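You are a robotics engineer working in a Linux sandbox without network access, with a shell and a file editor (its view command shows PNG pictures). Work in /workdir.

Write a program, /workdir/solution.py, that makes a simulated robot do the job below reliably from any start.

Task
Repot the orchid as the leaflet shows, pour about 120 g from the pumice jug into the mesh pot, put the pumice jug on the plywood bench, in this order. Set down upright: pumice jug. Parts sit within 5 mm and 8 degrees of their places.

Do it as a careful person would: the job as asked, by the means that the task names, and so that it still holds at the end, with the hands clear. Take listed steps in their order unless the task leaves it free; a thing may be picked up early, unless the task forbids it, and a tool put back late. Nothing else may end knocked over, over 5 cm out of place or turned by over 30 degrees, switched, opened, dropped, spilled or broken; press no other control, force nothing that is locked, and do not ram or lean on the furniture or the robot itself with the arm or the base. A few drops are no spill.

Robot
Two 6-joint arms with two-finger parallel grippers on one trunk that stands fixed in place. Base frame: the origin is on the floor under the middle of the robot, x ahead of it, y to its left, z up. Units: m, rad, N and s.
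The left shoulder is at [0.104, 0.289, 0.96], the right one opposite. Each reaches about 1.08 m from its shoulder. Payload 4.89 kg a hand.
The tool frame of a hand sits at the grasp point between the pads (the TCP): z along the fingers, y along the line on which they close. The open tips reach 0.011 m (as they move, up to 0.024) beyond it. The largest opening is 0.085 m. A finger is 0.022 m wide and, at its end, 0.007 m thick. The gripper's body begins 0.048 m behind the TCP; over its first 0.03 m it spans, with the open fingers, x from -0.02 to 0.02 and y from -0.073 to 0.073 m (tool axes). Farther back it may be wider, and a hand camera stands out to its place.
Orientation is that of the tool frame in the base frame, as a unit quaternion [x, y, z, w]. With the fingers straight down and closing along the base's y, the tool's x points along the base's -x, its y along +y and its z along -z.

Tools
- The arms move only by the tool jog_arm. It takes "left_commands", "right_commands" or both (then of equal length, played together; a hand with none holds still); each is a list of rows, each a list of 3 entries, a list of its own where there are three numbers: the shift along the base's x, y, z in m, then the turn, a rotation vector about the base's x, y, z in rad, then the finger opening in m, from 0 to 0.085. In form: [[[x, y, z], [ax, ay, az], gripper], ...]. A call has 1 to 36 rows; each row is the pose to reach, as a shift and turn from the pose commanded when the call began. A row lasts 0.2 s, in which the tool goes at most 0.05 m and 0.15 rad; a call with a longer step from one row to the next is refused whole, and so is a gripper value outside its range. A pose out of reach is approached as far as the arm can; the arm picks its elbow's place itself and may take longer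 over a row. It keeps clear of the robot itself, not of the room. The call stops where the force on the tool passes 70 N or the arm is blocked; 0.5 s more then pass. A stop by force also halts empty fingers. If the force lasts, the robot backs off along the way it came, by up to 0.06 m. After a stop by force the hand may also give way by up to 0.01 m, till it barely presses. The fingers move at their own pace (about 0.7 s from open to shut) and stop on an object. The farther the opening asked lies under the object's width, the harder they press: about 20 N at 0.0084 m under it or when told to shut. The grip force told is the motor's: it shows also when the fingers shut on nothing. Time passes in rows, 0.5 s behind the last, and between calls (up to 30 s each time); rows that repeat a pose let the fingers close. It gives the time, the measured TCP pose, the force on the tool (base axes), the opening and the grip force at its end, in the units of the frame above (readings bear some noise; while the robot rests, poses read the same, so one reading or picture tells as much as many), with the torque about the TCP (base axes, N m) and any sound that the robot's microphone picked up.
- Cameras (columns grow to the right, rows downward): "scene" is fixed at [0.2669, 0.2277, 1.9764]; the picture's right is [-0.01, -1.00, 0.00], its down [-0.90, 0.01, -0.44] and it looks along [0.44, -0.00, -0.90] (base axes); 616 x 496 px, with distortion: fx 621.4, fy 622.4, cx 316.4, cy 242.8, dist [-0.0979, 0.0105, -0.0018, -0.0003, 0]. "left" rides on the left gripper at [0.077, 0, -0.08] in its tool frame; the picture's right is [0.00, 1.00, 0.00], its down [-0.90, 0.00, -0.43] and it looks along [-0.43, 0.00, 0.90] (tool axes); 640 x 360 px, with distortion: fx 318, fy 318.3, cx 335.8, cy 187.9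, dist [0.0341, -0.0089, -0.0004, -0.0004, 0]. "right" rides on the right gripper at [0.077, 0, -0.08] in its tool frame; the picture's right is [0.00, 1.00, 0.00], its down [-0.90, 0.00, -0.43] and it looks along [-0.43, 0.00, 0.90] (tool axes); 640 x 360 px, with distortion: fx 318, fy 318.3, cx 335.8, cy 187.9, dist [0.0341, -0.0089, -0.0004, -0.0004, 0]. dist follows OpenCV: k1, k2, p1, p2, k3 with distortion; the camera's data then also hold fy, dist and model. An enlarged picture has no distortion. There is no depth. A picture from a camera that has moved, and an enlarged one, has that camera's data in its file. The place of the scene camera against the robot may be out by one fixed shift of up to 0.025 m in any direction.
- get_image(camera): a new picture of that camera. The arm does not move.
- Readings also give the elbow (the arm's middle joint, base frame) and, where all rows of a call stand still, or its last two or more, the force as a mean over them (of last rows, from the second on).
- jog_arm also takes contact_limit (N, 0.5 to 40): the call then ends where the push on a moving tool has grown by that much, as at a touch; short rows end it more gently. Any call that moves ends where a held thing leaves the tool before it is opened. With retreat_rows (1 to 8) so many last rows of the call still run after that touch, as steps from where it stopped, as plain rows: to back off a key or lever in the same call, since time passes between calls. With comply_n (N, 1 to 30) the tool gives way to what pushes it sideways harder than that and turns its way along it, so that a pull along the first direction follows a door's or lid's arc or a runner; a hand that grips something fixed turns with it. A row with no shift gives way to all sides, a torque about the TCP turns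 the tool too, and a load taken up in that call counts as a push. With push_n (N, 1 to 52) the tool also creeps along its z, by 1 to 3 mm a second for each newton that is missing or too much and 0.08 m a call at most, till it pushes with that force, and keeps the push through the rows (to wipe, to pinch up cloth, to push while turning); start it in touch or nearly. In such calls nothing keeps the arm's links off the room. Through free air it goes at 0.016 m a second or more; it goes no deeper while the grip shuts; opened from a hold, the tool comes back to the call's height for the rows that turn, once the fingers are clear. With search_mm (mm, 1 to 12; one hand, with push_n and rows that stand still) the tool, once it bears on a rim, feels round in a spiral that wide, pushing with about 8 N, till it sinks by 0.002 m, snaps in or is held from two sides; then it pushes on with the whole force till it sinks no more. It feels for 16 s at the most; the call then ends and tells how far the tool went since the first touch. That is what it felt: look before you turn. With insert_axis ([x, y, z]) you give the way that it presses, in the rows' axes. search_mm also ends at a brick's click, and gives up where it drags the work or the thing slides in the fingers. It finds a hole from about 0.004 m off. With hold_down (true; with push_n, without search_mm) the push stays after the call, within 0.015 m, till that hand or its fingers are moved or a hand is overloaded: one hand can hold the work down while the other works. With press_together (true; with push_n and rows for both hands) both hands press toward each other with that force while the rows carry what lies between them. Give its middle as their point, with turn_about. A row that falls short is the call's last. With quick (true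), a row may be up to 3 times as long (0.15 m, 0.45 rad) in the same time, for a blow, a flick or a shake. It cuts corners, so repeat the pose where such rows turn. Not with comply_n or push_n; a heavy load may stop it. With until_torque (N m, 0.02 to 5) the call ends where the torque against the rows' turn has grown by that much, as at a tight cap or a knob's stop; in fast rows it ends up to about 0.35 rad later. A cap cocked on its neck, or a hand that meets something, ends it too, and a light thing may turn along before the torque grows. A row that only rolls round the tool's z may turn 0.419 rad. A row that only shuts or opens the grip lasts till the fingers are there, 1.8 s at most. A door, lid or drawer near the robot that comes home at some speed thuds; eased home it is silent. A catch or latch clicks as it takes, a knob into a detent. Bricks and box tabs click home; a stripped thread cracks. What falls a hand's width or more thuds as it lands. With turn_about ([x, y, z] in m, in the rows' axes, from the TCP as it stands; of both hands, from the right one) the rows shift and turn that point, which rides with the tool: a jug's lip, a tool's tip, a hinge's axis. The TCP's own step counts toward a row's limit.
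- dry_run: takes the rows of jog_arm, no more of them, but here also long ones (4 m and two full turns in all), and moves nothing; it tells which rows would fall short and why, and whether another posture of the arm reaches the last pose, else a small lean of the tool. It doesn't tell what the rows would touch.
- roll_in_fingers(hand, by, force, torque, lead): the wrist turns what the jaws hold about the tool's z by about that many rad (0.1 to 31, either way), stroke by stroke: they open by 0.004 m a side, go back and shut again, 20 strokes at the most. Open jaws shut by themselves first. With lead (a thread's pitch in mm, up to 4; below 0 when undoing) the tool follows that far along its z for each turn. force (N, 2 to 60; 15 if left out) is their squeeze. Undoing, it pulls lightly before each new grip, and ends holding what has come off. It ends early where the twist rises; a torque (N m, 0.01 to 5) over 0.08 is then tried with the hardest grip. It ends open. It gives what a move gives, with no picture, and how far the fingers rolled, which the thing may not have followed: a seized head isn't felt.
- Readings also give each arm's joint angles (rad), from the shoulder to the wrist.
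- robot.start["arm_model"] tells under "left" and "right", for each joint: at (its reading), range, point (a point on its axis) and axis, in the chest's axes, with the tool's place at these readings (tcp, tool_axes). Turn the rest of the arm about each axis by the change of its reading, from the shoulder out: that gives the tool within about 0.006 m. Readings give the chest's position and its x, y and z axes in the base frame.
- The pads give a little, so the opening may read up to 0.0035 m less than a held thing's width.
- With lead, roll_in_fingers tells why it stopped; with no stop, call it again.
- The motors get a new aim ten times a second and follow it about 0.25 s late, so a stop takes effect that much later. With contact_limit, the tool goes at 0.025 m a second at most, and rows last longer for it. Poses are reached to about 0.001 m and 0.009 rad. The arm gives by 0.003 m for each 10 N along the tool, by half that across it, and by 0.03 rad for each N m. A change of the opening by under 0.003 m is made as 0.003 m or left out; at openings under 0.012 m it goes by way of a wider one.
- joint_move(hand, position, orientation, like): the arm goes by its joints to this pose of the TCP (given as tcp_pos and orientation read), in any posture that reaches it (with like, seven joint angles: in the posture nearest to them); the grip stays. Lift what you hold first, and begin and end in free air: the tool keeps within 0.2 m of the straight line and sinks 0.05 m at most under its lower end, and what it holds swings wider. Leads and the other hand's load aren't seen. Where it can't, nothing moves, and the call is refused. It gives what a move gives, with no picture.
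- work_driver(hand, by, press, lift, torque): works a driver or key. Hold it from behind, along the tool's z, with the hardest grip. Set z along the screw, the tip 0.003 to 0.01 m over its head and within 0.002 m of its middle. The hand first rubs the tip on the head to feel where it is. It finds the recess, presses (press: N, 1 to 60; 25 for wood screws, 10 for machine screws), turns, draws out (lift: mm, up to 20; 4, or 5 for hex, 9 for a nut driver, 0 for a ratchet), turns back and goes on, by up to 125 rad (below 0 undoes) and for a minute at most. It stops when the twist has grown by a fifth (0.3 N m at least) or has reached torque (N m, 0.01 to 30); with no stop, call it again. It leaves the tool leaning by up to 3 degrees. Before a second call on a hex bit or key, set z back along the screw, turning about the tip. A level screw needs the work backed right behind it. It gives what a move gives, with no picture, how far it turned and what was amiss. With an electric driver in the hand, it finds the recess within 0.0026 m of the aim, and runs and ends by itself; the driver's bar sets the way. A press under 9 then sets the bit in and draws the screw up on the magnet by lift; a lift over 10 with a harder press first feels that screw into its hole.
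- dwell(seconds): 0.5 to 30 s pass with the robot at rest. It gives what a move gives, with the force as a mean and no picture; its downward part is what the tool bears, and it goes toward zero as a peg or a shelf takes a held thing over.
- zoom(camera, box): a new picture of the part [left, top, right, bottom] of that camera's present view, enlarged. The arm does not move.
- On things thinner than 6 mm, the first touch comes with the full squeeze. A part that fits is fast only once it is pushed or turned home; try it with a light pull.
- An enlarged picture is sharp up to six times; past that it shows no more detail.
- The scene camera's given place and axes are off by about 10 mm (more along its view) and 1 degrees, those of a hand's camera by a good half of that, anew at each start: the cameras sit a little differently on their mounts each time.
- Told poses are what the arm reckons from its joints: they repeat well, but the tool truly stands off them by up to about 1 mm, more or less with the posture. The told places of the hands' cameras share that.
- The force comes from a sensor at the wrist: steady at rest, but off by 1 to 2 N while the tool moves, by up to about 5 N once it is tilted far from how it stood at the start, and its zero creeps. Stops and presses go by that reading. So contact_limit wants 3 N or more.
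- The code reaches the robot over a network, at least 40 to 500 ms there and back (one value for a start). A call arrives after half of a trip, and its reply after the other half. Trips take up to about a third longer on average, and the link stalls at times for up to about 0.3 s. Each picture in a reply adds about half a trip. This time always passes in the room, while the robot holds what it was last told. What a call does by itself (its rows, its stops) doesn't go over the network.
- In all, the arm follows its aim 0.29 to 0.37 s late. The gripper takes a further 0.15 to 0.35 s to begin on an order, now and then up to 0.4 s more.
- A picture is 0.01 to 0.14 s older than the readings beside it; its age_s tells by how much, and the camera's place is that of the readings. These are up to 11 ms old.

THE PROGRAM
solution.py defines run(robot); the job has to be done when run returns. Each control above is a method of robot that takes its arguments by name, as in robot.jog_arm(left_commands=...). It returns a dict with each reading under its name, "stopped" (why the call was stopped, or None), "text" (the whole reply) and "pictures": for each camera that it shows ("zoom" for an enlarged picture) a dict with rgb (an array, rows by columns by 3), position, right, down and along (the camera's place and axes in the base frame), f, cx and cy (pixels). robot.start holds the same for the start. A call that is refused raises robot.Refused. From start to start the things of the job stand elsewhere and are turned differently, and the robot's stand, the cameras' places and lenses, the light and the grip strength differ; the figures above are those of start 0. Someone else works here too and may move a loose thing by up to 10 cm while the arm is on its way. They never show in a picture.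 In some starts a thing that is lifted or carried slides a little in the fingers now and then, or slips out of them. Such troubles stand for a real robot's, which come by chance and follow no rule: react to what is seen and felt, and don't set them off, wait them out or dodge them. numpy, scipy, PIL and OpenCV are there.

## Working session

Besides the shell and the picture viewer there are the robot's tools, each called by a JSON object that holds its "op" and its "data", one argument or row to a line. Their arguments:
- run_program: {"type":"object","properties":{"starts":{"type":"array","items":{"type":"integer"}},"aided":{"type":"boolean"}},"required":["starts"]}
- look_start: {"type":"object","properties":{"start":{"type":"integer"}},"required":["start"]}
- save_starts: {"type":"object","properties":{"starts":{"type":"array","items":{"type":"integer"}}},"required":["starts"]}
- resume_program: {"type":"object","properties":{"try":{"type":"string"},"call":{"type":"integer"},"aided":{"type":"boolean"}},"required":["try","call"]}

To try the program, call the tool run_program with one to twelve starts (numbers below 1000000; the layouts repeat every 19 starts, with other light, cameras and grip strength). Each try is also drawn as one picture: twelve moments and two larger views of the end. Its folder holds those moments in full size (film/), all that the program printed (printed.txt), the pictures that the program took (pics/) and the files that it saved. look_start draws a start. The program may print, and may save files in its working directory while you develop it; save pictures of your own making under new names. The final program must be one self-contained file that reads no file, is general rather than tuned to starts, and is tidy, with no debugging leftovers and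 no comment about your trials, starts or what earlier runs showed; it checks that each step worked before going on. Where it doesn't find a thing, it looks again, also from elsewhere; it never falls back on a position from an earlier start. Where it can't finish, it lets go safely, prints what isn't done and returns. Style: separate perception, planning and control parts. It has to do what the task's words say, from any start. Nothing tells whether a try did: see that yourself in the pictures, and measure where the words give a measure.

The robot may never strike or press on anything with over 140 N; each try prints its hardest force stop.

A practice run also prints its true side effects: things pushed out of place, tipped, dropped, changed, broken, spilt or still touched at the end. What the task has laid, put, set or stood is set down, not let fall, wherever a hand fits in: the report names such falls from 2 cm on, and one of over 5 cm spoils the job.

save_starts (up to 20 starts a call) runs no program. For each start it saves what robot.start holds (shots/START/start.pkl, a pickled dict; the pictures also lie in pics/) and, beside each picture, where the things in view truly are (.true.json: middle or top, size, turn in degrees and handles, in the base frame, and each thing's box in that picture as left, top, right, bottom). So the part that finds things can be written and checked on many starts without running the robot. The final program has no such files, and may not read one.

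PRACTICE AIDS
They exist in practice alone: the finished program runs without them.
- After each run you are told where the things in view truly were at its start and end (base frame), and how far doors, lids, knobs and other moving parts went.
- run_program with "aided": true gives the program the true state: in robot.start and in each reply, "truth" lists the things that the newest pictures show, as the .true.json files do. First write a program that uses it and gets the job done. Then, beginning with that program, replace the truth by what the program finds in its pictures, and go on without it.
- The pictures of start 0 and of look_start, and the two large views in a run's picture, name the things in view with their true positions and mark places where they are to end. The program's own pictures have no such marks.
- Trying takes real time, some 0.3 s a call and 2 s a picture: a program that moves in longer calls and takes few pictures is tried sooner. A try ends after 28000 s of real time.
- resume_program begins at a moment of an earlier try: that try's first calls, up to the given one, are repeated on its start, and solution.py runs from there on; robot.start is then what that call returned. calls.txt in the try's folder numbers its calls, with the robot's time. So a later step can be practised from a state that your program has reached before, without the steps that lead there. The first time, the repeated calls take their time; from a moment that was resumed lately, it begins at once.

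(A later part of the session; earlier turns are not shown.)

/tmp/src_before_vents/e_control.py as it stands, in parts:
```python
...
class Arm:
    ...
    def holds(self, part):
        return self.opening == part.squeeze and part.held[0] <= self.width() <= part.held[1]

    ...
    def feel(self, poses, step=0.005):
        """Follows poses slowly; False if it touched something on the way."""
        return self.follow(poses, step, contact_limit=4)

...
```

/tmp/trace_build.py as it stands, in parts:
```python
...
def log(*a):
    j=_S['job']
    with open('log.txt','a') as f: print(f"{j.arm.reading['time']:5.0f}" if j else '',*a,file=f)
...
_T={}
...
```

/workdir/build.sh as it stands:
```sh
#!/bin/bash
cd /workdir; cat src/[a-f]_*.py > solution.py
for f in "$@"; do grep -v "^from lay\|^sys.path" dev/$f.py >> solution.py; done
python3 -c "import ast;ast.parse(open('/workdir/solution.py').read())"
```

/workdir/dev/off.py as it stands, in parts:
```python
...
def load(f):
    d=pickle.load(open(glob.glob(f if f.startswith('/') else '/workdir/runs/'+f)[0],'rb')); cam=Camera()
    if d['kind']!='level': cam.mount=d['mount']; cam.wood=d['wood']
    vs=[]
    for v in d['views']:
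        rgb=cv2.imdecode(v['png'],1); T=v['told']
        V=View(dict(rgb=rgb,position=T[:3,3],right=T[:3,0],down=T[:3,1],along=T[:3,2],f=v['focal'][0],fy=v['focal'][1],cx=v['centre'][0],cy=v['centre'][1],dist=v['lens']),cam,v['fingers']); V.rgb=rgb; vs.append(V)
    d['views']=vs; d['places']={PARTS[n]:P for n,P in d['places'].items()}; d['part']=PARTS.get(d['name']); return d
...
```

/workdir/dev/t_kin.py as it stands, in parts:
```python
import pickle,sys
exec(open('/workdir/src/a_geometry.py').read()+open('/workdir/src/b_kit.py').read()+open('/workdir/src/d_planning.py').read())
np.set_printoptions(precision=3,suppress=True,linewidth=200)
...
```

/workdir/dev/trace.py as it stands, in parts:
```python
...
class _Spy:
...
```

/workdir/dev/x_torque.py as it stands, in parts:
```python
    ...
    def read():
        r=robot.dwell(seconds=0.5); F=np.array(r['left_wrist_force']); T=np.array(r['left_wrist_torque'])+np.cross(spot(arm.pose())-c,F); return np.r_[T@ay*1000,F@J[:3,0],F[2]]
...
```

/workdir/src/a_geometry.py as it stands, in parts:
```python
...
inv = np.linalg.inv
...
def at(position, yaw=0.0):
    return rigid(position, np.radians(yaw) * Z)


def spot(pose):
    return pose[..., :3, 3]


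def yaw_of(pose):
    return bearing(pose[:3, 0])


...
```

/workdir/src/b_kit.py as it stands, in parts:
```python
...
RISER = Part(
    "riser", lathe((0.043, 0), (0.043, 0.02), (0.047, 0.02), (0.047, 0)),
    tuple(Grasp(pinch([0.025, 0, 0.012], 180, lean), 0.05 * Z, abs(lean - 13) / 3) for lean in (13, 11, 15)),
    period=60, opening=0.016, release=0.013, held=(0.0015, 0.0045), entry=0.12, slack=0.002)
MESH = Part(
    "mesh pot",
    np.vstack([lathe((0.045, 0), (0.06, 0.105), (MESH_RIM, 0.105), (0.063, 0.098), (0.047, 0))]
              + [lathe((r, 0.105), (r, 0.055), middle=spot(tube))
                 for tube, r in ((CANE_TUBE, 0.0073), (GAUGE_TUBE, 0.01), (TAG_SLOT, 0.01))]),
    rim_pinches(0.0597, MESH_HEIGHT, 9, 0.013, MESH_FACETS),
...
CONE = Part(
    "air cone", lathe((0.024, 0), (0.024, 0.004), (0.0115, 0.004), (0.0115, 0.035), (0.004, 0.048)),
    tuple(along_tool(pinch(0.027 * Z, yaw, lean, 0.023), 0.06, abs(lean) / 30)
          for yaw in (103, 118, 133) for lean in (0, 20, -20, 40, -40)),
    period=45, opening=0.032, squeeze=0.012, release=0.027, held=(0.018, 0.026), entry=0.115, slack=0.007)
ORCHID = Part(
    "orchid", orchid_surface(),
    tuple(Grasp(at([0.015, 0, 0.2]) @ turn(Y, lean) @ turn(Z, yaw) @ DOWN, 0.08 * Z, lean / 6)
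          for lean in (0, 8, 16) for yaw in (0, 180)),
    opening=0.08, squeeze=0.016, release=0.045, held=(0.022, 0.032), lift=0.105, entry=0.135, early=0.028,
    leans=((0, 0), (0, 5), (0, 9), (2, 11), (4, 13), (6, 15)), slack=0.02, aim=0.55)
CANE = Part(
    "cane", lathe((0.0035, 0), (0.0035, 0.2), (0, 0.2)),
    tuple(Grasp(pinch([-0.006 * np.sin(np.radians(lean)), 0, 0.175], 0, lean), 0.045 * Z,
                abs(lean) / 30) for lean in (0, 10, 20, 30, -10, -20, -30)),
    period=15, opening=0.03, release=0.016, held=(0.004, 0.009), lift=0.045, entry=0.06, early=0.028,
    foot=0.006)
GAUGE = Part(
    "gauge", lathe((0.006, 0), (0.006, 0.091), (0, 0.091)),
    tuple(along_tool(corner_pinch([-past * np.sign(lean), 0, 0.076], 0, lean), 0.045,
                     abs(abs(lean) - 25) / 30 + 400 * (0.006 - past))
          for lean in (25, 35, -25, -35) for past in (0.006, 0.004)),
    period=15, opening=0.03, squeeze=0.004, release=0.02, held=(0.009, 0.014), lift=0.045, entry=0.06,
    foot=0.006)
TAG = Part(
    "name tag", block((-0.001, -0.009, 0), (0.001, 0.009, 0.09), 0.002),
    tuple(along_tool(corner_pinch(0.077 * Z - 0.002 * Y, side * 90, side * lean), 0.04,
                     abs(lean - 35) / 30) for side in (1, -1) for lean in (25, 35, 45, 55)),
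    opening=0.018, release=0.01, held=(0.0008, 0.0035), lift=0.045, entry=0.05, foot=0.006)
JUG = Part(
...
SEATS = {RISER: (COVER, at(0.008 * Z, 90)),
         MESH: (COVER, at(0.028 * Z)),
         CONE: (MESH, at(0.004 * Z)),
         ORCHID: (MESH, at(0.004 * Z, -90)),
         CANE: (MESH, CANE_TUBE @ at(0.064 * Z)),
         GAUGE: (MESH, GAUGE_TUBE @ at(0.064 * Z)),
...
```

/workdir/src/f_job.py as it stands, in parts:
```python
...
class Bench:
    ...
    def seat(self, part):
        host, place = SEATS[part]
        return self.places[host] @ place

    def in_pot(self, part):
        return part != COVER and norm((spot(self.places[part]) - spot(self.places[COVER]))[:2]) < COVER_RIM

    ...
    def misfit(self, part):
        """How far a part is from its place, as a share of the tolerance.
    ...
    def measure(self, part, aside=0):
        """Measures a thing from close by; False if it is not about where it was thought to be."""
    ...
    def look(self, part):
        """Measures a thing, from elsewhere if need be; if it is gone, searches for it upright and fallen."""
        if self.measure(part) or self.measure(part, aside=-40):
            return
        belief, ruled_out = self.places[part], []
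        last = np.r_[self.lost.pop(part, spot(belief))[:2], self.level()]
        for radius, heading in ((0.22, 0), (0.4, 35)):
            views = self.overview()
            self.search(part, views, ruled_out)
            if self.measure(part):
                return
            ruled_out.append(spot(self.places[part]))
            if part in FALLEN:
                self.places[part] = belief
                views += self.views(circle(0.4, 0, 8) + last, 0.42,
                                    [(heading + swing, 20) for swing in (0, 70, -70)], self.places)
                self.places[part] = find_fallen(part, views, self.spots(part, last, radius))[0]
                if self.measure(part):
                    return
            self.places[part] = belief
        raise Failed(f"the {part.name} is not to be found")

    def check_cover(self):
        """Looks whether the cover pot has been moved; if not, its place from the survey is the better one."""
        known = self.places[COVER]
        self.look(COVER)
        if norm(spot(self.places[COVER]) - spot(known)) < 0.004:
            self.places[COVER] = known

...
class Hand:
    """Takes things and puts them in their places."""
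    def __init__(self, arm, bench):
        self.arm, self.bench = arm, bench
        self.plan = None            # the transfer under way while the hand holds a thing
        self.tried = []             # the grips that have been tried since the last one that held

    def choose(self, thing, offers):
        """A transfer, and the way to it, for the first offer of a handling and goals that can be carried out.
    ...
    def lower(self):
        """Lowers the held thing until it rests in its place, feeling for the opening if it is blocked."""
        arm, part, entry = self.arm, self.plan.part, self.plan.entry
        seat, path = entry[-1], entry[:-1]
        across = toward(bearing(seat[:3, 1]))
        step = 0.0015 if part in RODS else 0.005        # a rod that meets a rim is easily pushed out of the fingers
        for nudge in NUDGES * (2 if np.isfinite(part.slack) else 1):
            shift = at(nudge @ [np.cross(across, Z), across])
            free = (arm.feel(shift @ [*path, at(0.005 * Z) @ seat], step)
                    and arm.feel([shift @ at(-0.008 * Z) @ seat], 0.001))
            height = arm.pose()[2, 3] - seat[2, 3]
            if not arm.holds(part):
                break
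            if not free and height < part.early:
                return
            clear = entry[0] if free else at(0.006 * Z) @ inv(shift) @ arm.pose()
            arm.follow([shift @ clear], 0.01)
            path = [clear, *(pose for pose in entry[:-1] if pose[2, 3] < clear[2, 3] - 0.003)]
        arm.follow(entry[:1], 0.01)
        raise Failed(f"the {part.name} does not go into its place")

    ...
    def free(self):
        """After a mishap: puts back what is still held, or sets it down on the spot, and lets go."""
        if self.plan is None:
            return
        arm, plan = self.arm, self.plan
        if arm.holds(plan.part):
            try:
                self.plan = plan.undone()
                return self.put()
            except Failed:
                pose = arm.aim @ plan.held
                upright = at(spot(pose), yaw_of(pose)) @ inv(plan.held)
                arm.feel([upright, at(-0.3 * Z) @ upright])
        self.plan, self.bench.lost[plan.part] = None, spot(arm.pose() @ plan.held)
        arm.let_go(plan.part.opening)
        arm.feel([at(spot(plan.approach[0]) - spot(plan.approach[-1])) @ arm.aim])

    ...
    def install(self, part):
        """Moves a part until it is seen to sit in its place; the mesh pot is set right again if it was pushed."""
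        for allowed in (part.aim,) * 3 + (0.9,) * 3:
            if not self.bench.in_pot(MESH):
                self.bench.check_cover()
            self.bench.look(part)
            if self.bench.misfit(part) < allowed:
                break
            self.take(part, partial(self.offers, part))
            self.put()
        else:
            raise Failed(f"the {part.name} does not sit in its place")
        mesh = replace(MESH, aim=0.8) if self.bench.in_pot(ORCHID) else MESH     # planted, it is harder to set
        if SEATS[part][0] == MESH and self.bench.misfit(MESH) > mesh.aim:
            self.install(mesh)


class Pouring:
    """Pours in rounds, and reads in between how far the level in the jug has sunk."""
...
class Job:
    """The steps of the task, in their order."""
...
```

```bash
cd /workdir && python3 - <<'E'
def sub(p,old,new):
    s=open(p).read(); assert s.count(old)==1,(p,old,s.count(old)); open(p,'w').write(s.replace(old,new))
k='src/b_kit.py'; j='src/f_job.py'
sub(k,'''release=0.02, held=(0.009, 0.014), lift=0.045, entry=0.06,
    foot=0.006)''','''release=0.02, held=(0.009, 0.014), lift=0.045, entry=0.06,
    early=0.028, foot=0.006)''')
sub(k,"held=(0.0008, 0.0035), lift=0.045, entry=0.05, foot=0.006)","held=(0.0008, 0.0035), lift=0.045, entry=0.06, early=0.026, foot=0.006)")
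sub(j,'''        belief, ruled_out = self.places[part], []
        last =''','''        belief, ruled_out = self.places[part], []
        if part in SEATS and part in self.lost:         # it may have dropped into its place
            self.places[part] = self.seat(part)
            if self.measure(part):
                return
        last =''')
sub(j,'''        self.tried = []             # the grips that have been tried since the last one that held
''','''        self.tried = []             # the grips that have been tried since the last one that held
        self.jostled = False        # whether a thing has met the mesh pot on its way in, and may have pushed it
''')
sub(j,'''                return
            clear = entry[0] if free''','''                return
            self.jostled = True
            clear = entry[0] if free''')
sub(j,'''            except Failed:
                pose = arm.aim @ plan.held
                upright = at(spot(pose), yaw_of(pose)) @ inv(plan.held)
                arm.feel([upright, at(-0.3 * Z) @ upright])
''','''            except Failed:
                pose = arm.aim @ plan.held
                upright = at(spot(pose), yaw_of(pose)) @ inv(plan.held)
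                if arm.holds(plan.part):
                    arm.feel([upright, at(-0.3 * Z) @ upright])
''')
sub(j,'''                self.bench.check_cover()
            self.bench.look(part)
''','''                self.bench.check_cover()
            elif self.jostled and part != MESH:
                self.bench.look(MESH)
            self.jostled = False
            self.bench.look(part)
''')
E
cat > dev/x_jam.py <<'E'

_lower0=Hand.lower; _J=[1]
def _jam(h):
    if h.plan.part==TAG and _J:
        _J.pop(); h.plan=replace(h.plan,entry=at(-0.029*Z)@h.plan.entry); log('JAM on purpose')
    _lower0(h)
Hand.lower=_jam
def run(robot):
    _T.update({t['name']:t for t in robot.start.get('truth') or []})
    Pouring.pour=Pouring.put_jug_down=Pouring.align_watcher=lambda p:None
    print(Job(_Spy(robot)).run())
E
cat dev/t_plan.py | head -40; cat dev/t_all.py | head -30
```

```text
exec(''.join(open(f'/workdir/{f}.py').read() for f in ('src/a_geometry','src/b_kit','src/d_planning','dev/world0')))
for s in map(int,sys.argv[1:]):
    st=pickle.load(open(f'/workdir/shots/{s}/start.pkl','rb')); K=Kinematics(st,'left'); T=layout(s)
    if len([n for n in TRUTH.values() if n in T])<8: print(s,'missing',[n for n in TRUTH.values() if n not in T]); continue
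    W,bench,cl=true_world(T); C=W[COVER]; M=C@at(0.028*Z); print('start',s,spot(C))
    for part,goals in ((RISER,[C@at(0.008*Z,90)]),(MESH,[M]),(CONE,[M@at(0.004*Z,-62)]),(ORCHID,[M@at(0.004*Z,-90)]),(CANE,[M@CANE_TUBE@at(0.052*Z)]),(GAUGE,[M@GAUGE_TUBE@at(0.057*Z)]),(TAG,[M@TAG_SLOT@at(0.067*Z)])):
        t=time.time(); sp=Space(K,bench,[cl]+[apply(P,p.surface) for p,P in W.items() if p is not part])
        pl=next(plan_transfers(sp,part,W[part],[(g,0) for g in goals],part.grasps,part.lift,part.entry),None); t1=time.time()-t
        if pl is None: print('  ',part.name,'NO PLAN'); W[part]=goals[0]; continue
        r=sp.route(pl.lift[-1],pl.entry[0],part.held[1],load_points(part,pl.held),spot(pl.held))
        print('  ',part.name,'tool yaw/tilt %.0f/%.0f -> %.0f/%.0f'%(yaw_of(pl.lift[0]@DOWN),180-tilt_of(pl.lift[0]),yaw_of(pl.entry[-1]@DOWN),180-tilt_of(pl.entry[-1])),'gaps %.1f %.1f'%(sp.clearance(pl.approach,part.opening).min()*1000,sp.clearance(pl.retreat,part.release).min()*1000),'route',None if r is None else (len(r),round(r[:,2,3].max(),3)),'%.1fs %.1fs'%(t1,time.time()-t-t1))
        W[part]=pl.goal
from t_orc import *
from t_moved import jugstep
sel=[int(a) for a in sys.argv[1:]] or sorted(runs)
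for k in sel:
    r=runs[k]; out=[]; t0=time.time()
    for name in ('riser','meshpot','aircone','orchid','cane','gauge','nametag'):
        j,b,part=world(sorted(glob.glob(r+'/*look_'+name+'*'))[0][14:]); o=''
        for n in range(3):
            plan,give=step(j,b,part)
            if plan is None: o+='X'; break
            b.places[part]=plan.goal; o+=('s' if b.misfit(part)<0.5 else 'v')+('*' if give else '')
            if b.misfit(part)<0.5: break
        out.append(o)
    j,b,part=world(sorted(glob.glob(r+'/*look_pumicejug*'))[0][14:])
    try:
        o=jugstep(j,b); sp=b.space(JUG); jug=pouring_jug(sp,b.places[MESH])
        held=j.c.held; S=shaking(sp,b.places[JUG],held); cost,roll=pouring_roll(sp,b.places[MESH],inv(held))
        way=sp.route(S[-1]@inv(held),tipped(b.places[MESH],45,roll)@inv(held),0.012,JUG,held)
        o+=f" grasps {len(jug.grasps)} tilt {tilt_of(inv(held)):.0f} cost {cost:.2f} roll {roll} st {(spot(b.places[JUG])[:2]*1000).round()} show {((spot(S[-1])-spot(b.places[JUG]))*1000).round()} sw {np.sign(rotvec(S[-1],S[0])@S[-1][:3,0])} route {way is not None and round(apply(way@held,JUG.surface)[...,2].min(-1).max()-0.74,3)}"
    except Exception as e: o='FAIL '+repr(e)
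    print(k,(spot(b.places[COVER])[:2]*1000).round(),*out,'|',o,round(time.time()-t0),flush=True)
```

```bash
cd /workdir && ./build.sh trace x_jam && head -5 dev/t_orc.py | cut -c1-200; head -8 dev/off.py | cut -c1-200; (cd dev && nohup python3 t_all.py > /tmp/t_all.txt 2>&1 &)
```

```text
from t_cover import *
runs={}
for r in sorted(glob.glob('/workdir/runs/*_start*')):
    if glob.glob(r+'/d003_calib*') and glob.glob(r+'/*look_pumicejug*') and r[14:17] not in ('054','055','056','057'): runs[int(r.split('start')[1])%19]=r
if __name__=='__main__':
import sys,glob,pickle,os,time
os.environ['OMP_NUM_THREADS']='1'
src=''.join(open(f).read() for f in sorted(glob.glob('/workdir/src/[a-f]_*.py')))
import types
mod=types.ModuleType('sol'); sys.modules['sol']=mod; exec(compile(src,'sol','exec'),mod.__dict__); mod.log=lambda *a:None
globals().update({k:v for k,v in mod.__dict__.items() if not k.startswith('__')})
np.set_printoptions(precision=1,suppress=True,linewidth=200)
PARTS={p.name:p for p in (COVER,OLD_POT,HOLDER,RISER,MESH,CONE,ORCHID,CANE,GAUGE,TAG,JUG)}
```

{"op": "run_program", "data": {
  "starts": [11,3],
  "aided": true
}}

```text
start 11: the program ran to its end; ended at 1967 s after 587 calls; force stops 0; side effects: rp cover tipped; picture: runs/100_start11/film.png
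truly, at the start (base frame, m): pot riser middle [0.649, -0.005, 0.75], turned 52.0 degrees; mesh pot middle [0.802, 0.0, 0.793], turned -4.0 degrees; air cone middle [0.617, 0.156, 0.764], turned 55.0 degrees; potbound orchid middle [0.736, 0.392, 0.869], turned -122.0 degrees; green cane middle [0.638, 0.349, 0.846], turned -90.0 degrees; water level gauge middle [0.635, 0.301, 0.791], turned -90.0 degrees; yellow name tag middle [0.636, 0.251, 0.791], turned -90.0 degrees; pumice jug middle [0.618, -0.142, 0.803], turned 177.0 degrees; plywood bench top [0.86, -0.179, 0.74], turned -90.0 degrees
truly, at the end (base frame, m): mesh pot middle [0.738, 0.323, 0.799], turned 43.0 degrees; potbound orchid middle [0.658, 0.369, 0.786], turned 52.0 degrees; green cane middle [0.661, 0.413, 0.767], turned 49.0 degrees; water level gauge middle [0.724, 0.383, 0.837], turned 42.0 degrees; yellow name tag middle [0.66, 0.336, 0.818], turned 29.0 degrees; pumice jug middle [0.618, -0.142, 0.803], turned 177.0 degrees; plywood bench top [0.86, -0.179, 0.74], turned -90.0 degrees; blue riser middle [0.65, -0.358, 0.799], turned -90.0 degrees; yellow riser middle [0.65, -0.41, 0.792], turned -90.0 degrees; green riser middle [0.65, -0.306, 0.807], turned -90.0 degrees; pressure gauge middle [0.65, -0.462, 0.771], turned -90.0 degrees; red riser middle [0.65, -0.254, 0.784], turned -90.0 degrees
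While placing the mesh pot: the mesh pot is not in the hand.
While placing the name tag: the name tag does not go into its place.
While placing the name tag: the name tag is not to be found.
While placing the name tag: the cover pot is not to be found.
While placing the name tag: the cover pot is not to be found.
While placing the name tag: the cover pot is not to be found.
While placing the name tag: the cover pot is not to be found.
['placing the name tag', 'pouring the pumice', 'setting the jug down']

start 3: the program ran to its end; ended at 2049 s after 581 calls; force stops 0; side effects: none; picture: runs/100_start3/film.png
truly, at the start (base frame, m): pot riser middle [0.538, 0.013, 0.75], turned 180.0 degrees; mesh pot middle [0.756, -0.029, 0.793], turned 69.0 degrees; air cone middle [0.592, 0.475, 0.764], turned -160.0 degrees; potbound orchid middle [0.728, 0.379, 0.869], turned -61.0 degrees; green cane middle [0.588, 0.349, 0.846], turned -90.0 degrees; water level gauge middle [0.585, 0.301, 0.791], turned -90.0 degrees; yellow name tag middle [0.586, 0.251, 0.791], turned -90.0 degrees; pumice jug middle [0.578, -0.152, 0.803], turned 20.0 degrees; plywood bench top [0.81, -0.179, 0.74], turned -90.0 degrees; green riser middle [0.6, -0.306, 0.807], turned -90.0 degrees; red riser middle [0.6, -0.254, 0.784], turned -90.0 degrees; blue riser middle [0.6, -0.358, 0.799], turned -90.0 degrees
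truly, at the end (base frame, m): mesh pot middle [0.735, 0.185, 0.821], turned -53.0 degrees; potbound orchid middle [0.732, 0.188, 0.902], turned -43.0 degrees; green cane middle [0.774, 0.211, 0.932], turned -62.0 degrees; water level gauge middle [0.742, 0.14, 0.877], turned -56.0 degrees; yellow name tag middle [0.69, 0.205, 0.887], turned -115.0 degrees; pumice jug middle [0.578, -0.152, 0.803], turned 20.0 degrees; plywood bench top [0.81, -0.179, 0.74], turned -90.0 degrees; blue riser middle [0.6, -0.358, 0.799], turned -90.0 degrees; yellow riser middle [0.6, -0.41, 0.792], turned -90.0 degrees; green riser middle [0.6, -0.306, 0.807], turned -90.0 degrees; pressure gauge middle [0.6, -0.462, 0.771], turned -90.0 degrees; red riser middle [0.6, -0.254, 0.784], turned -90.0 degrees
While placing the name tag: the name tag does not go into its place.
While placing the name tag: the name tag is not to be found.
While placing the name tag: the name tag is not to be found.
While placing the name tag: the name tag is not to be found.
While placing the name tag: the name tag is not to be found.
While placing the name tag: the name tag is not to be found.
['placing the name tag', 'pouring the pumice', 'setting the jug down']
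```

```bash
cd /workdir; for s in 3 11; do echo == $s; sed -n '/JAM/,$p' runs/100_start$s/log.txt | cut -c1-150 | head -24; done; cat /tmp/t_all.txt | cut -c1-60
```

```text
== 3
  629 JAM on purpose
  691   lowered name tag feels 13 [-0.5 -0.1 60.3] tilt 0
  691 MISHAP the name tag does not go into its place | w 0.002 [689.6 192.8 963.3] yaw -152.6 tilt 145.1 None
  710 look mesh pot [720.1 179.6 768.0] yaw 136.7 tilt 0.0 su 0.58 0.52 0.55 SEAT [-9.8 19.1  0.5] 136.7 26.72 False
  710     TRUE mesh pot meas-true [-14.9  -5.4   0. ] 99.7 tilt 0
  720 MISSED name tag [584.5 250.8 744.9] yaw 178.7 tilt 1.3 su 0.19 0.29 0.41
  720     TRUE name tag meas-true [-105.5   45.8  -97.1] 23.7 tilt 3
  729 MISSED name tag [584.5 250.8 744.9] yaw 178.7 tilt 1.3 su 0.60 0.59 0.52
  729     TRUE name tag meas-true [-105.5   45.8  -97.1] 23.7 tilt 3
  743 MISSED name tag [707.4 133.3 842.0] yaw -105.3 tilt 0.0 su 0.40 0.44 0.41 SEAT [0. 0. 0.] 0.0 0.0 True
  743     TRUE name tag meas-true [ 17.4 -71.7   0. ] 99.7 tilt 3
  782 search name tag [698.6 240.2 745.5] yaw -21.6 tilt 0.4 su 0.33
  800 MISSED name tag [698.6 240.2 745.5] yaw -21.6 tilt 0.4 su 0.47 0.60 0.46
  800     TRUE name tag meas-true [  8.6  35.2 -96.5] -176.6 tilt 3
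  821 search fallen name tag [812.9 187.0 830.7] yaw 24.2 tilt 179.5 su 0.42
  877 MISSED name tag [812.9 187.0 830.7] yaw 24.2 tilt 179.5 su 0.20
  877     TRUE name tag mid err [ 122.5  -17.8 -101.3] tilt 3 at [-39.9  44.5 147.5]
  923 search name tag [607.5 388.7 745.5] yaw 112.3 tilt 3.9 su 0.24
  944 MISSED name tag [607.5 388.7 745.5] yaw 112.3 tilt 3.9 su 0.15 0.11 0.07
  944     TRUE name tag meas-true [-82.5 183.7 -96.5] -42.7 tilt 3
  967 search fallen name tag [786.1 227.7 835.6] yaw -15.2 tilt 161.1 su 0.32
 1000 MISSED name tag [786.1 227.7 835.6] yaw -15.2 tilt 161.1 su 0.05
 1000     TRUE name tag mid err [ 87.2  11.2 -93.9] tilt 3 at [-39.9  44.5 147.5]
 1000 MISHAP the name tag is not to be found | w 0.0853 [789.1 294.8 942.4] yaw 81.9 tilt 165.3 None
== 11
  681 JAM on purpose
  744   lowered name tag feels 13 [-0.4 -0.1 60. ] tilt 0
  744 MISHAP the name tag does not go into its place | w 0.0019 [741.2 194.8 963.0] yaw -151.4 tilt 145.0 None
  763 MISSED mesh pot [782.4 162.5 767.5] yaw 0.3 tilt 0.1 su 0.22 0.22 0.13 SEAT [1.7 0.6 0.1] 0.3 0.42 True
  763     TRUE mesh pot mid err [ 76.5 -76.5   0. ] tilt 59 at [-74.7  77.1  80.6]
  768 MISSED mesh pot [782.4 162.5 767.5] yaw 0.3 tilt 0.1 su 0.19 0.18 0.21 SEAT [1.7 0.6 0.1] 0.3 0.42 True
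  768     TRUE mesh pot mid err [ 76.5 -76.5   0. ] tilt 59 at [-74.7  77.1  80.6]
  772 MISSED mesh pot [780.7 161.9 767.4] yaw 0.0 tilt 0.0 su 0.16 0.24 0.08 SEAT [0. 0. 0.] 0.0 0.0 True
  772     TRUE mesh pot mid err [ 74.7 -77.1  -0.1] tilt 59 at [-74.7  77.1  80.6]
  808 search mesh pot [708.5 274.3 739.7] yaw -43.9 tilt 0.0 su 0.20
  822 MISSED mesh pot [708.5 274.3 739.7] yaw -43.9 tilt 0.0 su 0.56 0.63 0.59
  822     TRUE mesh pot mid err [  2.5  35.3 -27.8] tilt 59 at [-74.7  77.1  80.6]
  845 search fallen mesh pot [668.7 173.8 822.5] yaw 0.2 tilt 83.8 su 0.27
  876 MISSED mesh pot [668.7 173.8 822.5] yaw 0.2 tilt 83.8 su 0.36
  876     TRUE mesh pot mid err [-36.3 -13.    8.2] tilt 59 at [-74.7  77.1  80.6]
  922 search mesh pot [671.7 241.7 739.7] yaw -4.2 tilt 0.0 su 0.22
  936 look mesh pot [684.9 237.6 742.9] yaw -45.1 tilt 1.3 su 0.59 0.61 0.53
  936     TRUE mesh pot mid err [-20.3  -0.5 -24.6] tilt 59 at [-74.7  77.1  80.6]
  947 MISSED name tag [635.4 252.0 744.9] yaw 179.2 tilt 1.1 su 0.68 0.64 0.62
  947     TRUE name tag mid err [  8.3   4.  -32.1] tilt 64 at [-152.7   86.1   82.6]
  957 MISSED name tag [635.4 252.0 744.9] yaw 179.2 tilt 1.1 su 0.60 0.67 0.68
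  957     TRUE name tag mid err [  8.3   4.  -32.1] tilt 64 at [-152.7   86.1   82.6]
  972 MISSED name tag [700.1 284.7 815.9] yaw 72.9 tilt 1.3 su 0.56 0.61 0.68
  972     TRUE name tag mid err [72.8 37.5 38.9] tilt 64 at [-152.7   86.1   82.6]
0 [879. 261.] s s s s s s s | moved ok grasps 5 tilt 85 cost
1 [780. 261.] s s s s s s s | moved ok grasps 8 tilt 95 cost
2 [780. 162.] s s s s s s s | moved ok grasps 8 tilt 95 cost
3 [730. 161.] s s vs s s s s | moved ok grasps 8 tilt 100 co
4 [729. 261.] s s s s s s s | moved ok grasps 8 tilt 100 cos
5 [780. 161.] s s s s s s s | moved ok grasps 7 tilt 95 cost
6 [879. 162.] s s s s s s s | moved ok grasps 3 tilt 80 cost
7 [680. 161.] s s s s s s s | moved ok grasps 8 tilt 105 cos
8 [679. 212.] s s s s s s s | moved ok grasps 8 tilt 105 cos
9 [680. 161.] s s s s s s s | moved ok grasps 8 tilt 105 cos
10 [781. 210.] s s s s s s s | moved ok grasps 7 tilt 95 cos
11 [780. 162.] s s s s s s s | moved ok grasps 7 tilt 95 cos
12 [879. 161.] s s s s s s s | moved ok grasps 3 tilt 75 cos
13 [779. 161.] s s s s s s s | moved ok grasps 8 tilt 95 cos
14 [829. 211.] s s s s s s s | moved ok grasps 6 tilt 90 cos
15 [831. 259.] s s s s s s s | moved ok grasps 7 tilt 95 cos
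16 [730. 161.] s s s s s s s | moved ok grasps 8 tilt 100 co
17 [730. 161.] s s s s s s s | moved ok grasps 8 tilt 100 co
18 [879. 161.] s s s s s s s | moved ok grasps 3 tilt 80 cos
```

```bash
cd /workdir && python3 - <<'E'
def sub(p,old,new):
    s=open(p).read(); assert s.count(old)==1,(p,old,s.count(old)); open(p,'w').write(s.replace(old,new))
k='src/b_kit.py'
sub(k,"held=(0.004, 0.009), lift=0.045, entry=0.06, early=0.028,","held=(0.004, 0.009), lift=0.045, entry=0.07, early=0.028,")
sub(k,"held=(0.009, 0.014), lift=0.045, entry=0.06,","held=(0.009, 0.014), lift=0.045, entry=0.07,")
E
cat > dev/x_jam.py <<'E'

_ready0=Hand.get_ready; _J=[1]
def _high(h,part,offers):
    plan=_ready0(h,part,offers)
    if part==TAG and _J:
        _J.pop(); up=at(0.019*Z); log('JAM on purpose')
        plan=replace(plan,approach=up@plan.approach,lift=up@plan.lift)
        if _T['plywood bench']['centre'][0]<0.83: plan=replace(plan,part=replace(plan.part,early=0.012))
    return plan
Hand.get_ready=_high
def run(robot):
    _T.update({t['name']:t for t in robot.start.get('truth') or []})
    Pouring.pour=Pouring.put_jug_down=Pouring.align_watcher=lambda p:None
    print(Job(_Spy(robot)).run())
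E
./build.sh trace x_jam; python3 - <<'E'
import json,glob
d=json.load(open(sorted(glob.glob('/workdir/shots/3/pics/*scene*.true.json'))[0]))
print([ (t['name'],t.get('centre'),list(t)) for t in (d if isinstance(d,list) else d.get('things',d)) if 'bench' in t['name']])
E
(cd dev && nohup python3 t_all.py > /tmp/t_all.txt 2>&1 &)
```

```text
[('plywood bench', None, ['name', 'top', 'size', 'yaw'])]
```

```bash
cd /workdir && sed -i "s/_T\['plywood bench'\]\['centre'\]\[0\]<0.83/h.bench.places[COVER][0,3]<0.755/" dev/x_jam.py && ./build.sh trace x_jam && tail -14 solution.py | head -8
```

```text
_ready0=Hand.get_ready; _J=[1]
def _high(h,part,offers):
    plan=_ready0(h,part,offers)
    if part==TAG and _J:
        _J.pop(); up=at(0.019*Z); log('JAM on purpose')
        plan=replace(plan,approach=up@plan.approach,lift=up@plan.lift)
        if h.bench.places[COVER][0,3]<0.755: plan=replace(plan,part=replace(plan.part,early=0.012))
```

{"op": "run_program", "data": {
  "starts": [11,3,9],
  "aided": true
}}

```text
start 11: the program ran to its end; ended at 786 s after 207 calls; force stops 0; side effects: none; picture: runs/101_start11/film.png
truly, at the start (base frame, m): pot riser middle [0.649, -0.005, 0.75], turned 52.0 degrees; mesh pot middle [0.802, 0.0, 0.793], turned -4.0 degrees; air cone middle [0.617, 0.156, 0.764], turned 55.0 degrees; potbound orchid middle [0.736, 0.392, 0.869], turned -122.0 degrees; green cane middle [0.638, 0.349, 0.846], turned -90.0 degrees; water level gauge middle [0.635, 0.301, 0.791], turned -90.0 degrees; yellow name tag middle [0.636, 0.251, 0.791], turned -90.0 degrees; pumice jug middle [0.618, -0.142, 0.803], turned 177.0 degrees; plywood bench top [0.86, -0.179, 0.74], turned -90.0 degrees
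truly, at the end (base frame, m): mesh pot middle [0.781, 0.161, 0.821], turned -89.0 degrees; air cone middle [0.782, 0.161, 0.796], turned 43.0 degrees; potbound orchid middle [0.782, 0.164, 0.902], turned -90.0 degrees; green cane middle [0.828, 0.159, 0.932], turned -89.0 degrees; water level gauge middle [0.76, 0.121, 0.877], turned -89.0 degrees; yellow name tag middle [0.814, 0.406, 0.741], turned -33.0 degrees; pumice jug middle [0.618, -0.142, 0.803], turned 177.0 degrees; plywood bench top [0.86, -0.179, 0.74], turned -90.0 degrees; blue riser middle [0.65, -0.358, 0.799], turned -90.0 degrees; yellow riser middle [0.65, -0.41, 0.792], turned -90.0 degrees; green riser middle [0.65, -0.306, 0.807], turned -90.0 degrees; red riser middle [0.65, -0.254, 0.784], turned -90.0 degrees
While placing the name tag: the arm did not get through (stopped in row 24 (left hand): the held thing left the tool; the commanded pose is now the measured one).
While placing the name tag: the name tag is not in the hand.
While placing the name tag: there is no way to move the name tag.
While placing the name tag: there is no way to move the name tag.
While placing the name tag: there is no way to move the name tag.
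While placing the name tag: there is no way to move the name tag.
['placing the name tag', 'pouring the pumice', 'setting the jug down']

start 3: the program ran to its end; ended at 679 s after 202 calls; force stops 0; side effects: none; picture: runs/101_start3/film.png
truly, at the start (base frame, m): pot riser middle [0.538, 0.013, 0.75], turned 180.0 degrees; mesh pot middle [0.756, -0.029, 0.793], turned 69.0 degrees; air cone middle [0.592, 0.475, 0.764], turned -160.0 degrees; potbound orchid middle [0.728, 0.379, 0.869], turned -61.0 degrees; green cane middle [0.588, 0.349, 0.846], turned -90.0 degrees; water level gauge middle [0.585, 0.301, 0.791], turned -90.0 degrees; yellow name tag middle [0.586, 0.251, 0.791], turned -90.0 degrees; pumice jug middle [0.578, -0.152, 0.803], turned 20.0 degrees; plywood bench top [0.81, -0.179, 0.74], turned -90.0 degrees; green riser middle [0.6, -0.306, 0.807], turned -90.0 degrees; red riser middle [0.6, -0.254, 0.784], turned -90.0 degrees; blue riser middle [0.6, -0.358, 0.799], turned -90.0 degrees
truly, at the end (base frame, m): mesh pot middle [0.731, 0.161, 0.821], turned -91.0 degrees; air cone middle [0.732, 0.16, 0.796], turned 178.0 degrees; potbound orchid middle [0.733, 0.164, 0.902], turned -91.0 degrees; green cane middle [0.778, 0.159, 0.932], turned -82.0 degrees; water level gauge middle [0.709, 0.121, 0.877], turned -91.0 degrees; yellow name tag middle [0.71, 0.203, 0.887], turned -153.0 degrees; pumice jug middle [0.578, -0.152, 0.803], turned 20.0 degrees; plywood bench top [0.81, -0.179, 0.74], turned -90.0 degrees; blue riser middle [0.6, -0.358, 0.799], turned -90.0 degrees; yellow riser middle [0.6, -0.41, 0.792], turned -90.0 degrees; green riser middle [0.6, -0.306, 0.807], turned -90.0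 degrees; pressure gauge middle [0.6, -0.462, 0.771], turned -90.0 degrees; red riser middle [0.6, -0.254, 0.784], turned -90.0 degrees
While placing the name tag: the name tag does not go into its place.
[]

start 9: the program ran to its end; ended at 1262 s after 334 calls; force stops 0; side effects: none; picture: runs/101_start9/film.png
truly, at the start (base frame, m): pot riser middle [0.504, 0.096, 0.75], turned -126.0 degrees; mesh pot middle [0.7, -0.133, 0.793], turned 71.0 degrees; air cone middle [0.461, 0.234, 0.764], turned 88.0 degrees; potbound orchid middle [0.724, 0.372, 0.869], turned -97.0 degrees; green cane middle [0.538, 0.349, 0.846], turned -90.0 degrees; water level gauge middle [0.535, 0.301, 0.791], turned -90.0 degrees; yellow name tag middle [0.536, 0.251, 0.791], turned -90.0 degrees; pumice jug middle [0.511, -0.156, 0.803], turned 167.0 degrees; green riser middle [0.55, -0.306, 0.807], turned -90.0 degrees; red riser middle [0.55, -0.254, 0.784], turned -90.0 degrees; blue riser middle [0.55, -0.358, 0.799], turned -90.0 degrees; outgrown clear pot middle [0.724, 0.368, 0.776], turned -97.0 degrees; yellow mist nozzle middle [0.68, -0.244, 0.755], turned -90.0 degrees; yellow riser middle [0.55, -0.41, 0.792], turned -90.0 degrees; green mist nozzle middle [0.68, -0.299, 0.755], turned -90.0 degrees
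truly, at the end (base frame, m): mesh pot middle [0.686, 0.162, 0.821], turned -105.0 degrees; potbound orchid middle [0.688, 0.167, 0.902], turned -100.0 degrees; green cane middle [0.729, 0.148, 0.932], turned -114.0 degrees; water level gauge middle [0.656, 0.128, 0.877], turned -106.0 degrees; yellow name tag middle [0.536, 0.252, 0.791], turned -91.0 degrees; pumice jug middle [0.511, -0.156, 0.803], turned 167.0 degrees; plywood bench top [0.76, -0.179, 0.74], turned -90.0 degrees; blue riser middle [0.55, -0.358, 0.799], turned -90.0 degrees; yellow riser middle [0.55, -0.41, 0.792], turned -90.0 degrees; green riser middle [0.55, -0.306, 0.807], turned -90.0 degrees; pressure gauge middle [0.55, -0.462, 0.771], turned -90.0 degrees; red riser middle [0.55, -0.254, 0.784], turned -90.0 degrees; glazed cover pot middle [0.68, 0.161, 0.798], turned -90.0 degrees
While placing the name tag: the name tag does not go into its place.
While placing the name tag: there is no way to move the name tag.
While placing the name tag: there is no way to move the name tag.
While placing the name tag: there is no way to move the name tag.
While placing the name tag: there is no way to move the name tag.
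While placing the name tag: there is no way to move the name tag.
['placing the name tag', 'pouring the pumice', 'setting the jug down']
```

```bash
cd /workdir; for s in 11 3 9; do echo == $s; sed -n '/JAM/,$p' runs/101_start$s/log.txt | cut -c1-150 | head -24; done; cat /tmp/t_all.txt | cut -c1-40
```

```text
== 11
  552 JAM on purpose
  560   took name tag w 0.0019 F 23.3 tool [637.3 231.2 898.8] yaw -91.4 tilt 144.9
  566 MISHAP the arm did not get through (stopped in row 24 (left hand): the held thing left the tool; the commanded pose is now the measured one) | w
  582 MISSED name tag [635.8 252.1 744.9] yaw 179.3 tilt 0.9 su 0.28 0.22 0.43
  582     TRUE name tag mid err [-177.5 -154.    48.8] tilt 90 at [ 33.4 244.    1.5]
  592 MISSED name tag [635.8 252.1 744.9] yaw 179.3 tilt 0.9 su 0.34 0.27 0.50
  592     TRUE name tag mid err [-177.5 -154.    48.8] tilt 90 at [ 33.4 244.    1.5]
  604 look name tag [761.7 187.5 846.7] yaw 35.1 tilt 8.4 su 0.65 0.72 0.71 0.76 SEAT [-15.5   5.9   5. ] -83.4 2.36 False
  604     TRUE name tag mid err [ -55.7 -212.8  150.2] tilt 90 at [ 33.4 244.    1.5]
  622 MISHAP the name tag is not in the hand | w 0.0 [742.6 217.0 928.7] yaw -54.4 tilt 126.7 None
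  642 look name tag [779.9 175.3 846.7] yaw 112.1 tilt 1.3 su 0.78 0.74 0.61 0.72 SEAT [-34.9  -4.4   4.9] -6.4 7.09 False
  642     TRUE name tag mid err [ -35.  -231.2  150.7] tilt 90 at [ 33.4 244.    1.5]
  642 MISHAP there is no way to move the name tag | w 0.0852 [703.9 230.8 1024.5] yaw 144.8 tilt 165.4 None
  680 look name tag [781.6 179.1 864.5] yaw 102.5 tilt 12.5 su 0.67 0.66 0.76 0.75 SEAT [-32.3  -7.5  22.9] -15.9 7.48 False
  680     TRUE name tag mid err [ -41.7 -229.6  167.4] tilt 90 at [ 33.4 244.    1.5]
  680 MISHAP there is no way to move the name tag | w 0.0852 [706.2 226.3 1012.0] yaw 144.6 tilt 155.6 None
  720 look name tag [789.2 173.7 864.2] yaw 125.5 tilt 7.5 su 0.73 0.84 0.77 0.74 SEAT [-41.  -11.7  22.4] 7.1 8.7 False
  720     TRUE name tag mid err [ -30.4 -230.5  167.8] tilt 90 at [ 33.4 244.    1.5]
  720 MISHAP there is no way to move the name tag | w 0.0852 [708.3 193.4 1042.5] yaw 164.6 tilt 165.5 None
  756 look name tag [787.4 173.5 870.5] yaw 127.1 tilt 5.0 su 0.66 0.75 0.82 0.72 SEAT [-40.3 -10.1  28.8] 8.3 9.45 False
  756     TRUE name tag mid err [ -29.5 -229.7  174.3] tilt 90 at [ 33.4 244.    1.5]
  756 MISHAP there is no way to move the name tag | w 0.0852 [710.8 198.9 1037.3] yaw 109.1 tilt 154.6 None
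== 3
  614 JAM on purpose
  623   took name tag w 0.0015 F 33.8 tool [586.2 229.7 898.8] yaw -92.7 tilt 145.0
  635   lowered name tag feels 1 [-0.6 -0.1 60.3] tilt 0
  635 MISHAP the name tag does not go into its place | w 0.0 [690.7 193.7 992.0] yaw -153.6 tilt 145.0 None
  651 MISSED name tag [584.8 250.5 745.0] yaw 178.6 tilt 1.2 su 0.21 0.38 0.36
  651     TRUE name tag meas-true [-125.2   47.5  -97. ] 61.6 tilt 3
  661 MISSED name tag [584.8 250.5 745.0] yaw 178.6 tilt 1.2 su 0.60 0.59 0.55
  661     TRUE name tag meas-true [-125.2   47.5  -97. ] 61.6 tilt 3
  674 look name tag [709.3 204.7 842.3] yaw 116.3 tilt 2.4 su 0.72 0.89 0.99 0.64 SEAT [ 1.7 -0.9  0.7] -0.6 0.3 True
  674     TRUE name tag meas-true [-0.7  1.7  0.3] -0.7 tilt 3
== 9
  562 JAM on purpose
  571   took name tag w 0.002 F 25.0 tool [535.4 228.8 899.9] yaw -92.4 tilt 144.9
  636   lowered name tag feels 13 [-0.1  0.2 60.9] tilt 0
  636 MISHAP the name tag does not go into its place | w 0.0017 [638.0 192.1 993.4] yaw -152.0 tilt 145.2 None
  652 look mesh pot [686.7 160.1 767.5] yaw -15.0 tilt 0.0 su 0.76 0.76 0.76 SEAT [ 7.1  0.2 -0.5] -15.0 3.88 False
  652     TRUE mesh pot meas-true [ 0.7 -1.9 -0.5] -0.0 tilt 0
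  663 MISSED name tag [534.9 250.1 745.7] yaw 178.4 tilt 1.0 su 0.15 0.47 0.25
  663     TRUE name tag mid err [-249.3  -36.9   49.7] tilt 90 at [105.4 127.1   1. ]
  673 MISSED name tag [534.9 250.1 745.7] yaw 178.4 tilt 1.0 su 0.48 0.53 0.49
  673     TRUE name tag mid err [-249.3  -36.9   49.7] tilt 90 at [105.4 127.1   1. ]
  684 MISSED name tag [675.9 206.9 841.5] yaw 103.0 tilt 0.0 su 0.59 0.61 0.59 SEAT [0. 0. 0.] 0.0 0.0 True
  684     TRUE name tag mid err [-109.1  -80.1  145.5] tilt 90 at [105.4 127.1   1. ]
  726 search name tag [419.2 304.1 746.1] yaw 117.8 tilt 0.3 su 0.90
  746 MISSED name tag [419.2 304.1 746.1] yaw 117.8 tilt 0.3 su 0.00 0.25 0.23
  746     TRUE name tag mid err [-365.5   17.1   50.1] tilt 90 at [105.4 127.1   1. ]
  765 search fallen name tag [787.4 329.2 739.4] yaw -154.3 tilt 89.7 su 0.61
  796 MISSED name tag [787.4 329.2 739.4] yaw -154.3 tilt 89.7 su 0.68
  796     TRUE name tag mid err [-0.5 -2.7 -1.4] tilt 90 at [105.4 127.1   1. ]
  841 search name tag [418.6 274.4 746.8] yaw -118.1 tilt 0.8 su 0.34
  861 MISSED name tag [418.6 274.4 746.8] yaw -118.1 tilt 0.8 su 0.00 0.26 0.23
  861     TRUE name tag mid err [-365.8  -12.3   50.8] tilt 90 at [105.4 127.1   1. ]
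  883 search fallen name tag [781.5 239.7 739.9] yaw -27.4 tilt 90.1 su 0.59
  922 look name tag [782.9 240.7 741.1] yaw 21.3 tilt 89.9 su 0.94
  922     TRUE name tag mid err [ 0.4 -1.4  0.2] tilt 90 at [105.4 127.1   1. ]
0 [879. 261.] s s s s s s s | moved ok g
1 [780. 261.] s s s s s s s | moved ok g
2 [780. 162.] s s s s s s s | moved ok g
3 [730. 161.] s s vs s s s s | moved ok 
4 [729. 261.] s s s s s s s | moved ok g
5 [780. 161.] s s s s s s s | moved ok g
6 [879. 162.] s s s s s s s | moved ok g
7 [680. 161.] s s s s s s s | moved ok g
8 [679. 212.] s s s s s s s | moved ok g
9 [680. 161.] s s s s s s s | moved ok g
10 [781. 210.] s s s s s s s | moved ok 
11 [780. 162.] s s s s s s s | moved ok 
12 [879. 161.] s s s s s s s | moved ok 
13 [779. 161.] s s s s s s s | moved ok 
14 [829. 211.] s s s s s s s | moved ok 
15 [831. 259.] s s s s s s s | moved ok 
16 [730. 161.] s s s s s s s | moved ok 
17 [730. 161.] s s s s s s s | moved ok 
18 [879. 161.] s s s s s s s | moved ok 
```

```bash
cd /workdir && sed -n '/^  922 look/,$p' runs/101_start9/log.txt | cut -c1-150 | head -14; sed -n 9,40p dev/off.py | cut -c1-220; grep -n "enough" src/c_perception.py | head -20; sed -n '/^def colour_score/,/^def [a-z]/p' src/c_perception.py; ls runs/092_start320 | grep look | tr '\n' ' '
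```

```text
  922 look name tag [782.9 240.7 741.1] yaw 21.3 tilt 89.9 su 0.94
  922     TRUE name tag mid err [ 0.4 -1.4  0.2] tilt 90 at [105.4 127.1   1. ]
  955   took name tag w 0.018 F 22.4 tool [785.1 285.0 810.6] yaw 86.6 tilt 168.1
  981   lowered name tag feels 2 [-0.2 -0.   0.1] tilt 90
 1005 look name tag [561.2 274.5 776.3] yaw 59.2 tilt 88.8 su 0.82
 1005     TRUE name tag mid err [ 0.4 -1.2  0.3] tilt 90 at [-151.6   85.1   37. ]
 1043   took name tag w 0.018 F 26.8 tool [497.8 215.5 839.9] yaw 44.1 tilt 121.2
 1074   lowered name tag feels 3 [ 1.4  0.8 -0.2] tilt 0
 1085 look mesh pot [686.7 160.5 767.7] yaw -15.0 tilt 0.1 su 0.76 0.78 0.76 SEAT [ 7.1  0.6 -0.4] -15.0 3.88 False
 1085     TRUE mesh pot meas-true [ 0.7 -1.5 -0.3] 0.0 tilt 0
 1095 look name tag [534.4 250.9 745.3] yaw 177.1 tilt 1.6 su 0.94
 1095     TRUE name tag meas-true [-1.6 -1.1 -0.7] -1.9 tilt 2
 1095 MISHAP there is no way to move the name tag | w 0.0853 [507.7 269.9 886.0] yaw 144.9 tilt 165.6 None
 1130 look name tag [534.6 250.9 745.2] yaw 177.2 tilt 1.6 su 0.93
def load(f):
    d=pickle.load(open(glob.glob(f if f.startswith('/') else '/workdir/runs/'+f)[0],'rb')); cam=Camera()
    if d['kind']!='level': cam.mount=d['mount']; cam.wood=d['wood']
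    vs=[]
    for v in d['views']:
        rgb=cv2.imdecode(v['png'],1); T=v['told']
        V=View(dict(rgb=rgb,position=T[:3,3],right=T[:3,0],down=T[:3,1],along=T[:3,2],f=v['focal'][0],fy=v['focal'][1],cx=v['centre'][0],cy=v['centre'][1],dist=v['lens']),cam,v['fingers']); V.rgb=rgb; vs.append(V)
    d['views']=vs; d['places']={PARTS[n]:P for n,P in d['places'].items()}; d['part']=PARTS.get(d['name']); return d
def draw(view,items,k=1):
    im=cv2.resize(view.rgb[...,::-1],None,fx=k,fy=k,interpolation=cv2.INTER_CUBIC).copy()
    for looks,P,col in items:
        for x,y in view.project(outline(looks,P[None],view)[0][:,0]): cv2.circle(im,(int((x+.5)*k),int((y+.5)*k)),1,col,-1)
    return im
def fmt(P): return f"[{P[0,3]*1000:.1f} {P[1,3]*1000:.1f} {P[2,3]*1000:.1f}] yaw {yaw_of(P):.1f} tilt {tilt_of(P):.1f}"
16:    enough: float = 0.55          # support with which it counts as seen
65:                wobble=2, hidden=0.035, enough=0.72),
68:                 shaft=((0.006, 0), (0.006, 0.085)), wobble=1.5, hidden=0.03, enough=0.65),
72:                     step=0.003), wobble=1.5, hidden=0.032, enough=0.68),
96:        edges=np.vstack([LOOKS[MESH].edges, ring(0.047, 0, 24)]), shaft=((0.047, 0), (0.0625, 0.098)), enough=0.4)),
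101:        shaft=((0.0115, 0.015), (0.0115, 0.035)), enough=0.5)),
109:            for side in (0, 180)]), shaft=((0.028, 0.015), (0.028, 0.07)), enough=0.3)),
110:    CANE: (90, replace(LOOKS[CANE], marks=rod_marks("green", 0.0035, 0.004, 0.196), hidden=-1, enough=0.6)),
112:                        enough=0.55, lettered=(0.064, 0.084))),
431:    return support > looks.enough and shown > 0.75 and colour_score(looks, views, pose[None], 0.001)[0] > -0.15
def colour_score(looks, views, poses, width):
    """How well the colours agree with a thing at each pose, from -1 to 1; the worst mark counts most."""
    scores = []
    for name, sign, points in looks.marks + looks.sides:
        agreed, shown = 0, 0.5
        for view in views:
            pixels = view.project(apply(poses, points))
            agreed += sign * pick(view.colour(name, blur_for(view, poses[len(poses) // 2], width)), pixels).mean(-1)
            shown += pick(view.clear, pixels).mean(-1)
        scores.append(agreed / shown)
    return (np.min(scores, 0) + np.mean(scores, 0)) / 2 if scores else np.zeros(len(poses))


def edge_score(looks, views, poses, width):
d005_look_coverpot.pkl d006_look_riser.pkl d009_look_coverpot.pkl d010_look_riser.pkl d011_look_coverpot.pkl d012_look_meshpot.pkl d015_look_meshpot.pkl d016_look_aircone.pkl d019_look_aircone.pkl d020_look_orchid.pkl d023_look_orchid.pkl d024_look_cane.pkl d026_look_cane.pkl d027_look_gauge.pkl d029_look_gauge.pkl d030_look_nametag.pkl d032_look_nametag.pkl d033_look_pumicejug.pkl d035_look_pumicejug.pkl d056_look_pumicejug.pkl 
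```

```bash
cd /workdir/dev && cat > t_fp.py <<'E'
from off import *
class B(Bench):
    def close_ups(s,*a): return s.vs
def check(f,part):
    d=load(f); b=B(None); b.places=dict(d['places']); b.vs=d['views']; b.places[part]=b.seat(part)
    if part!=MESH and SEATS[part][0]==MESH and not b.in_pot(MESH): return None
    r=b.measure(part); return (round(b.misfit(part),1) if r else '-')
res={}
for r in sorted(glob.glob('/workdir/runs/092_start*'))[int(sys.argv[1])::2]:
    g=lambda n,k:sorted(glob.glob(r+'/*look_'+n+'*'))[k]
    for part,f in ((RISER,g('coverpot',0)),(MESH,g('riser',-1)),(CONE,g('meshpot',-1)),(ORCHID,g('aircone',-1)),(CANE,g('orchid',-1)),(GAUGE,g('cane',-1)),(TAG,g('gauge',-1)),(TAG,g('orchid',-1))):
        res.setdefault(part.name,[]).append(check(f,part))
for k,v in res.items(): print(k,*v)
E
(timeout 500 python3 t_fp.py 0 > /tmp/a0 2>&1 & timeout 500 python3 t_fp.py 1 > /tmp/a1 2>&1; wait); cat /tmp/a0 /tmp/a1
```

```text
riser - - - - - -
mesh pot - - - - - 15.9
air cone 4.0 3.4 4.0 3.5 3.5 3.7
orchid 2.0 6.7 1.9 4.9 2.1 5.4
cane - - - - - -
gauge - - - - - 3.3
name tag 8.0 - - - 5.5 - - - 8.7 8.7 5.5 -
riser - - - - - -
mesh pot - 6.2 15.0 4.0 14.2 -
air cone 4.1 3.6 3.5 3.8 3.4 3.4
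orchid 3.2 1.5 6.9 3.5 16.3 17.4
cane - - - - - -
gauge - - - - - -
name tag 6.6 - - - 8.4 - 3.9 - 5.2 9.6 5.3 -
```

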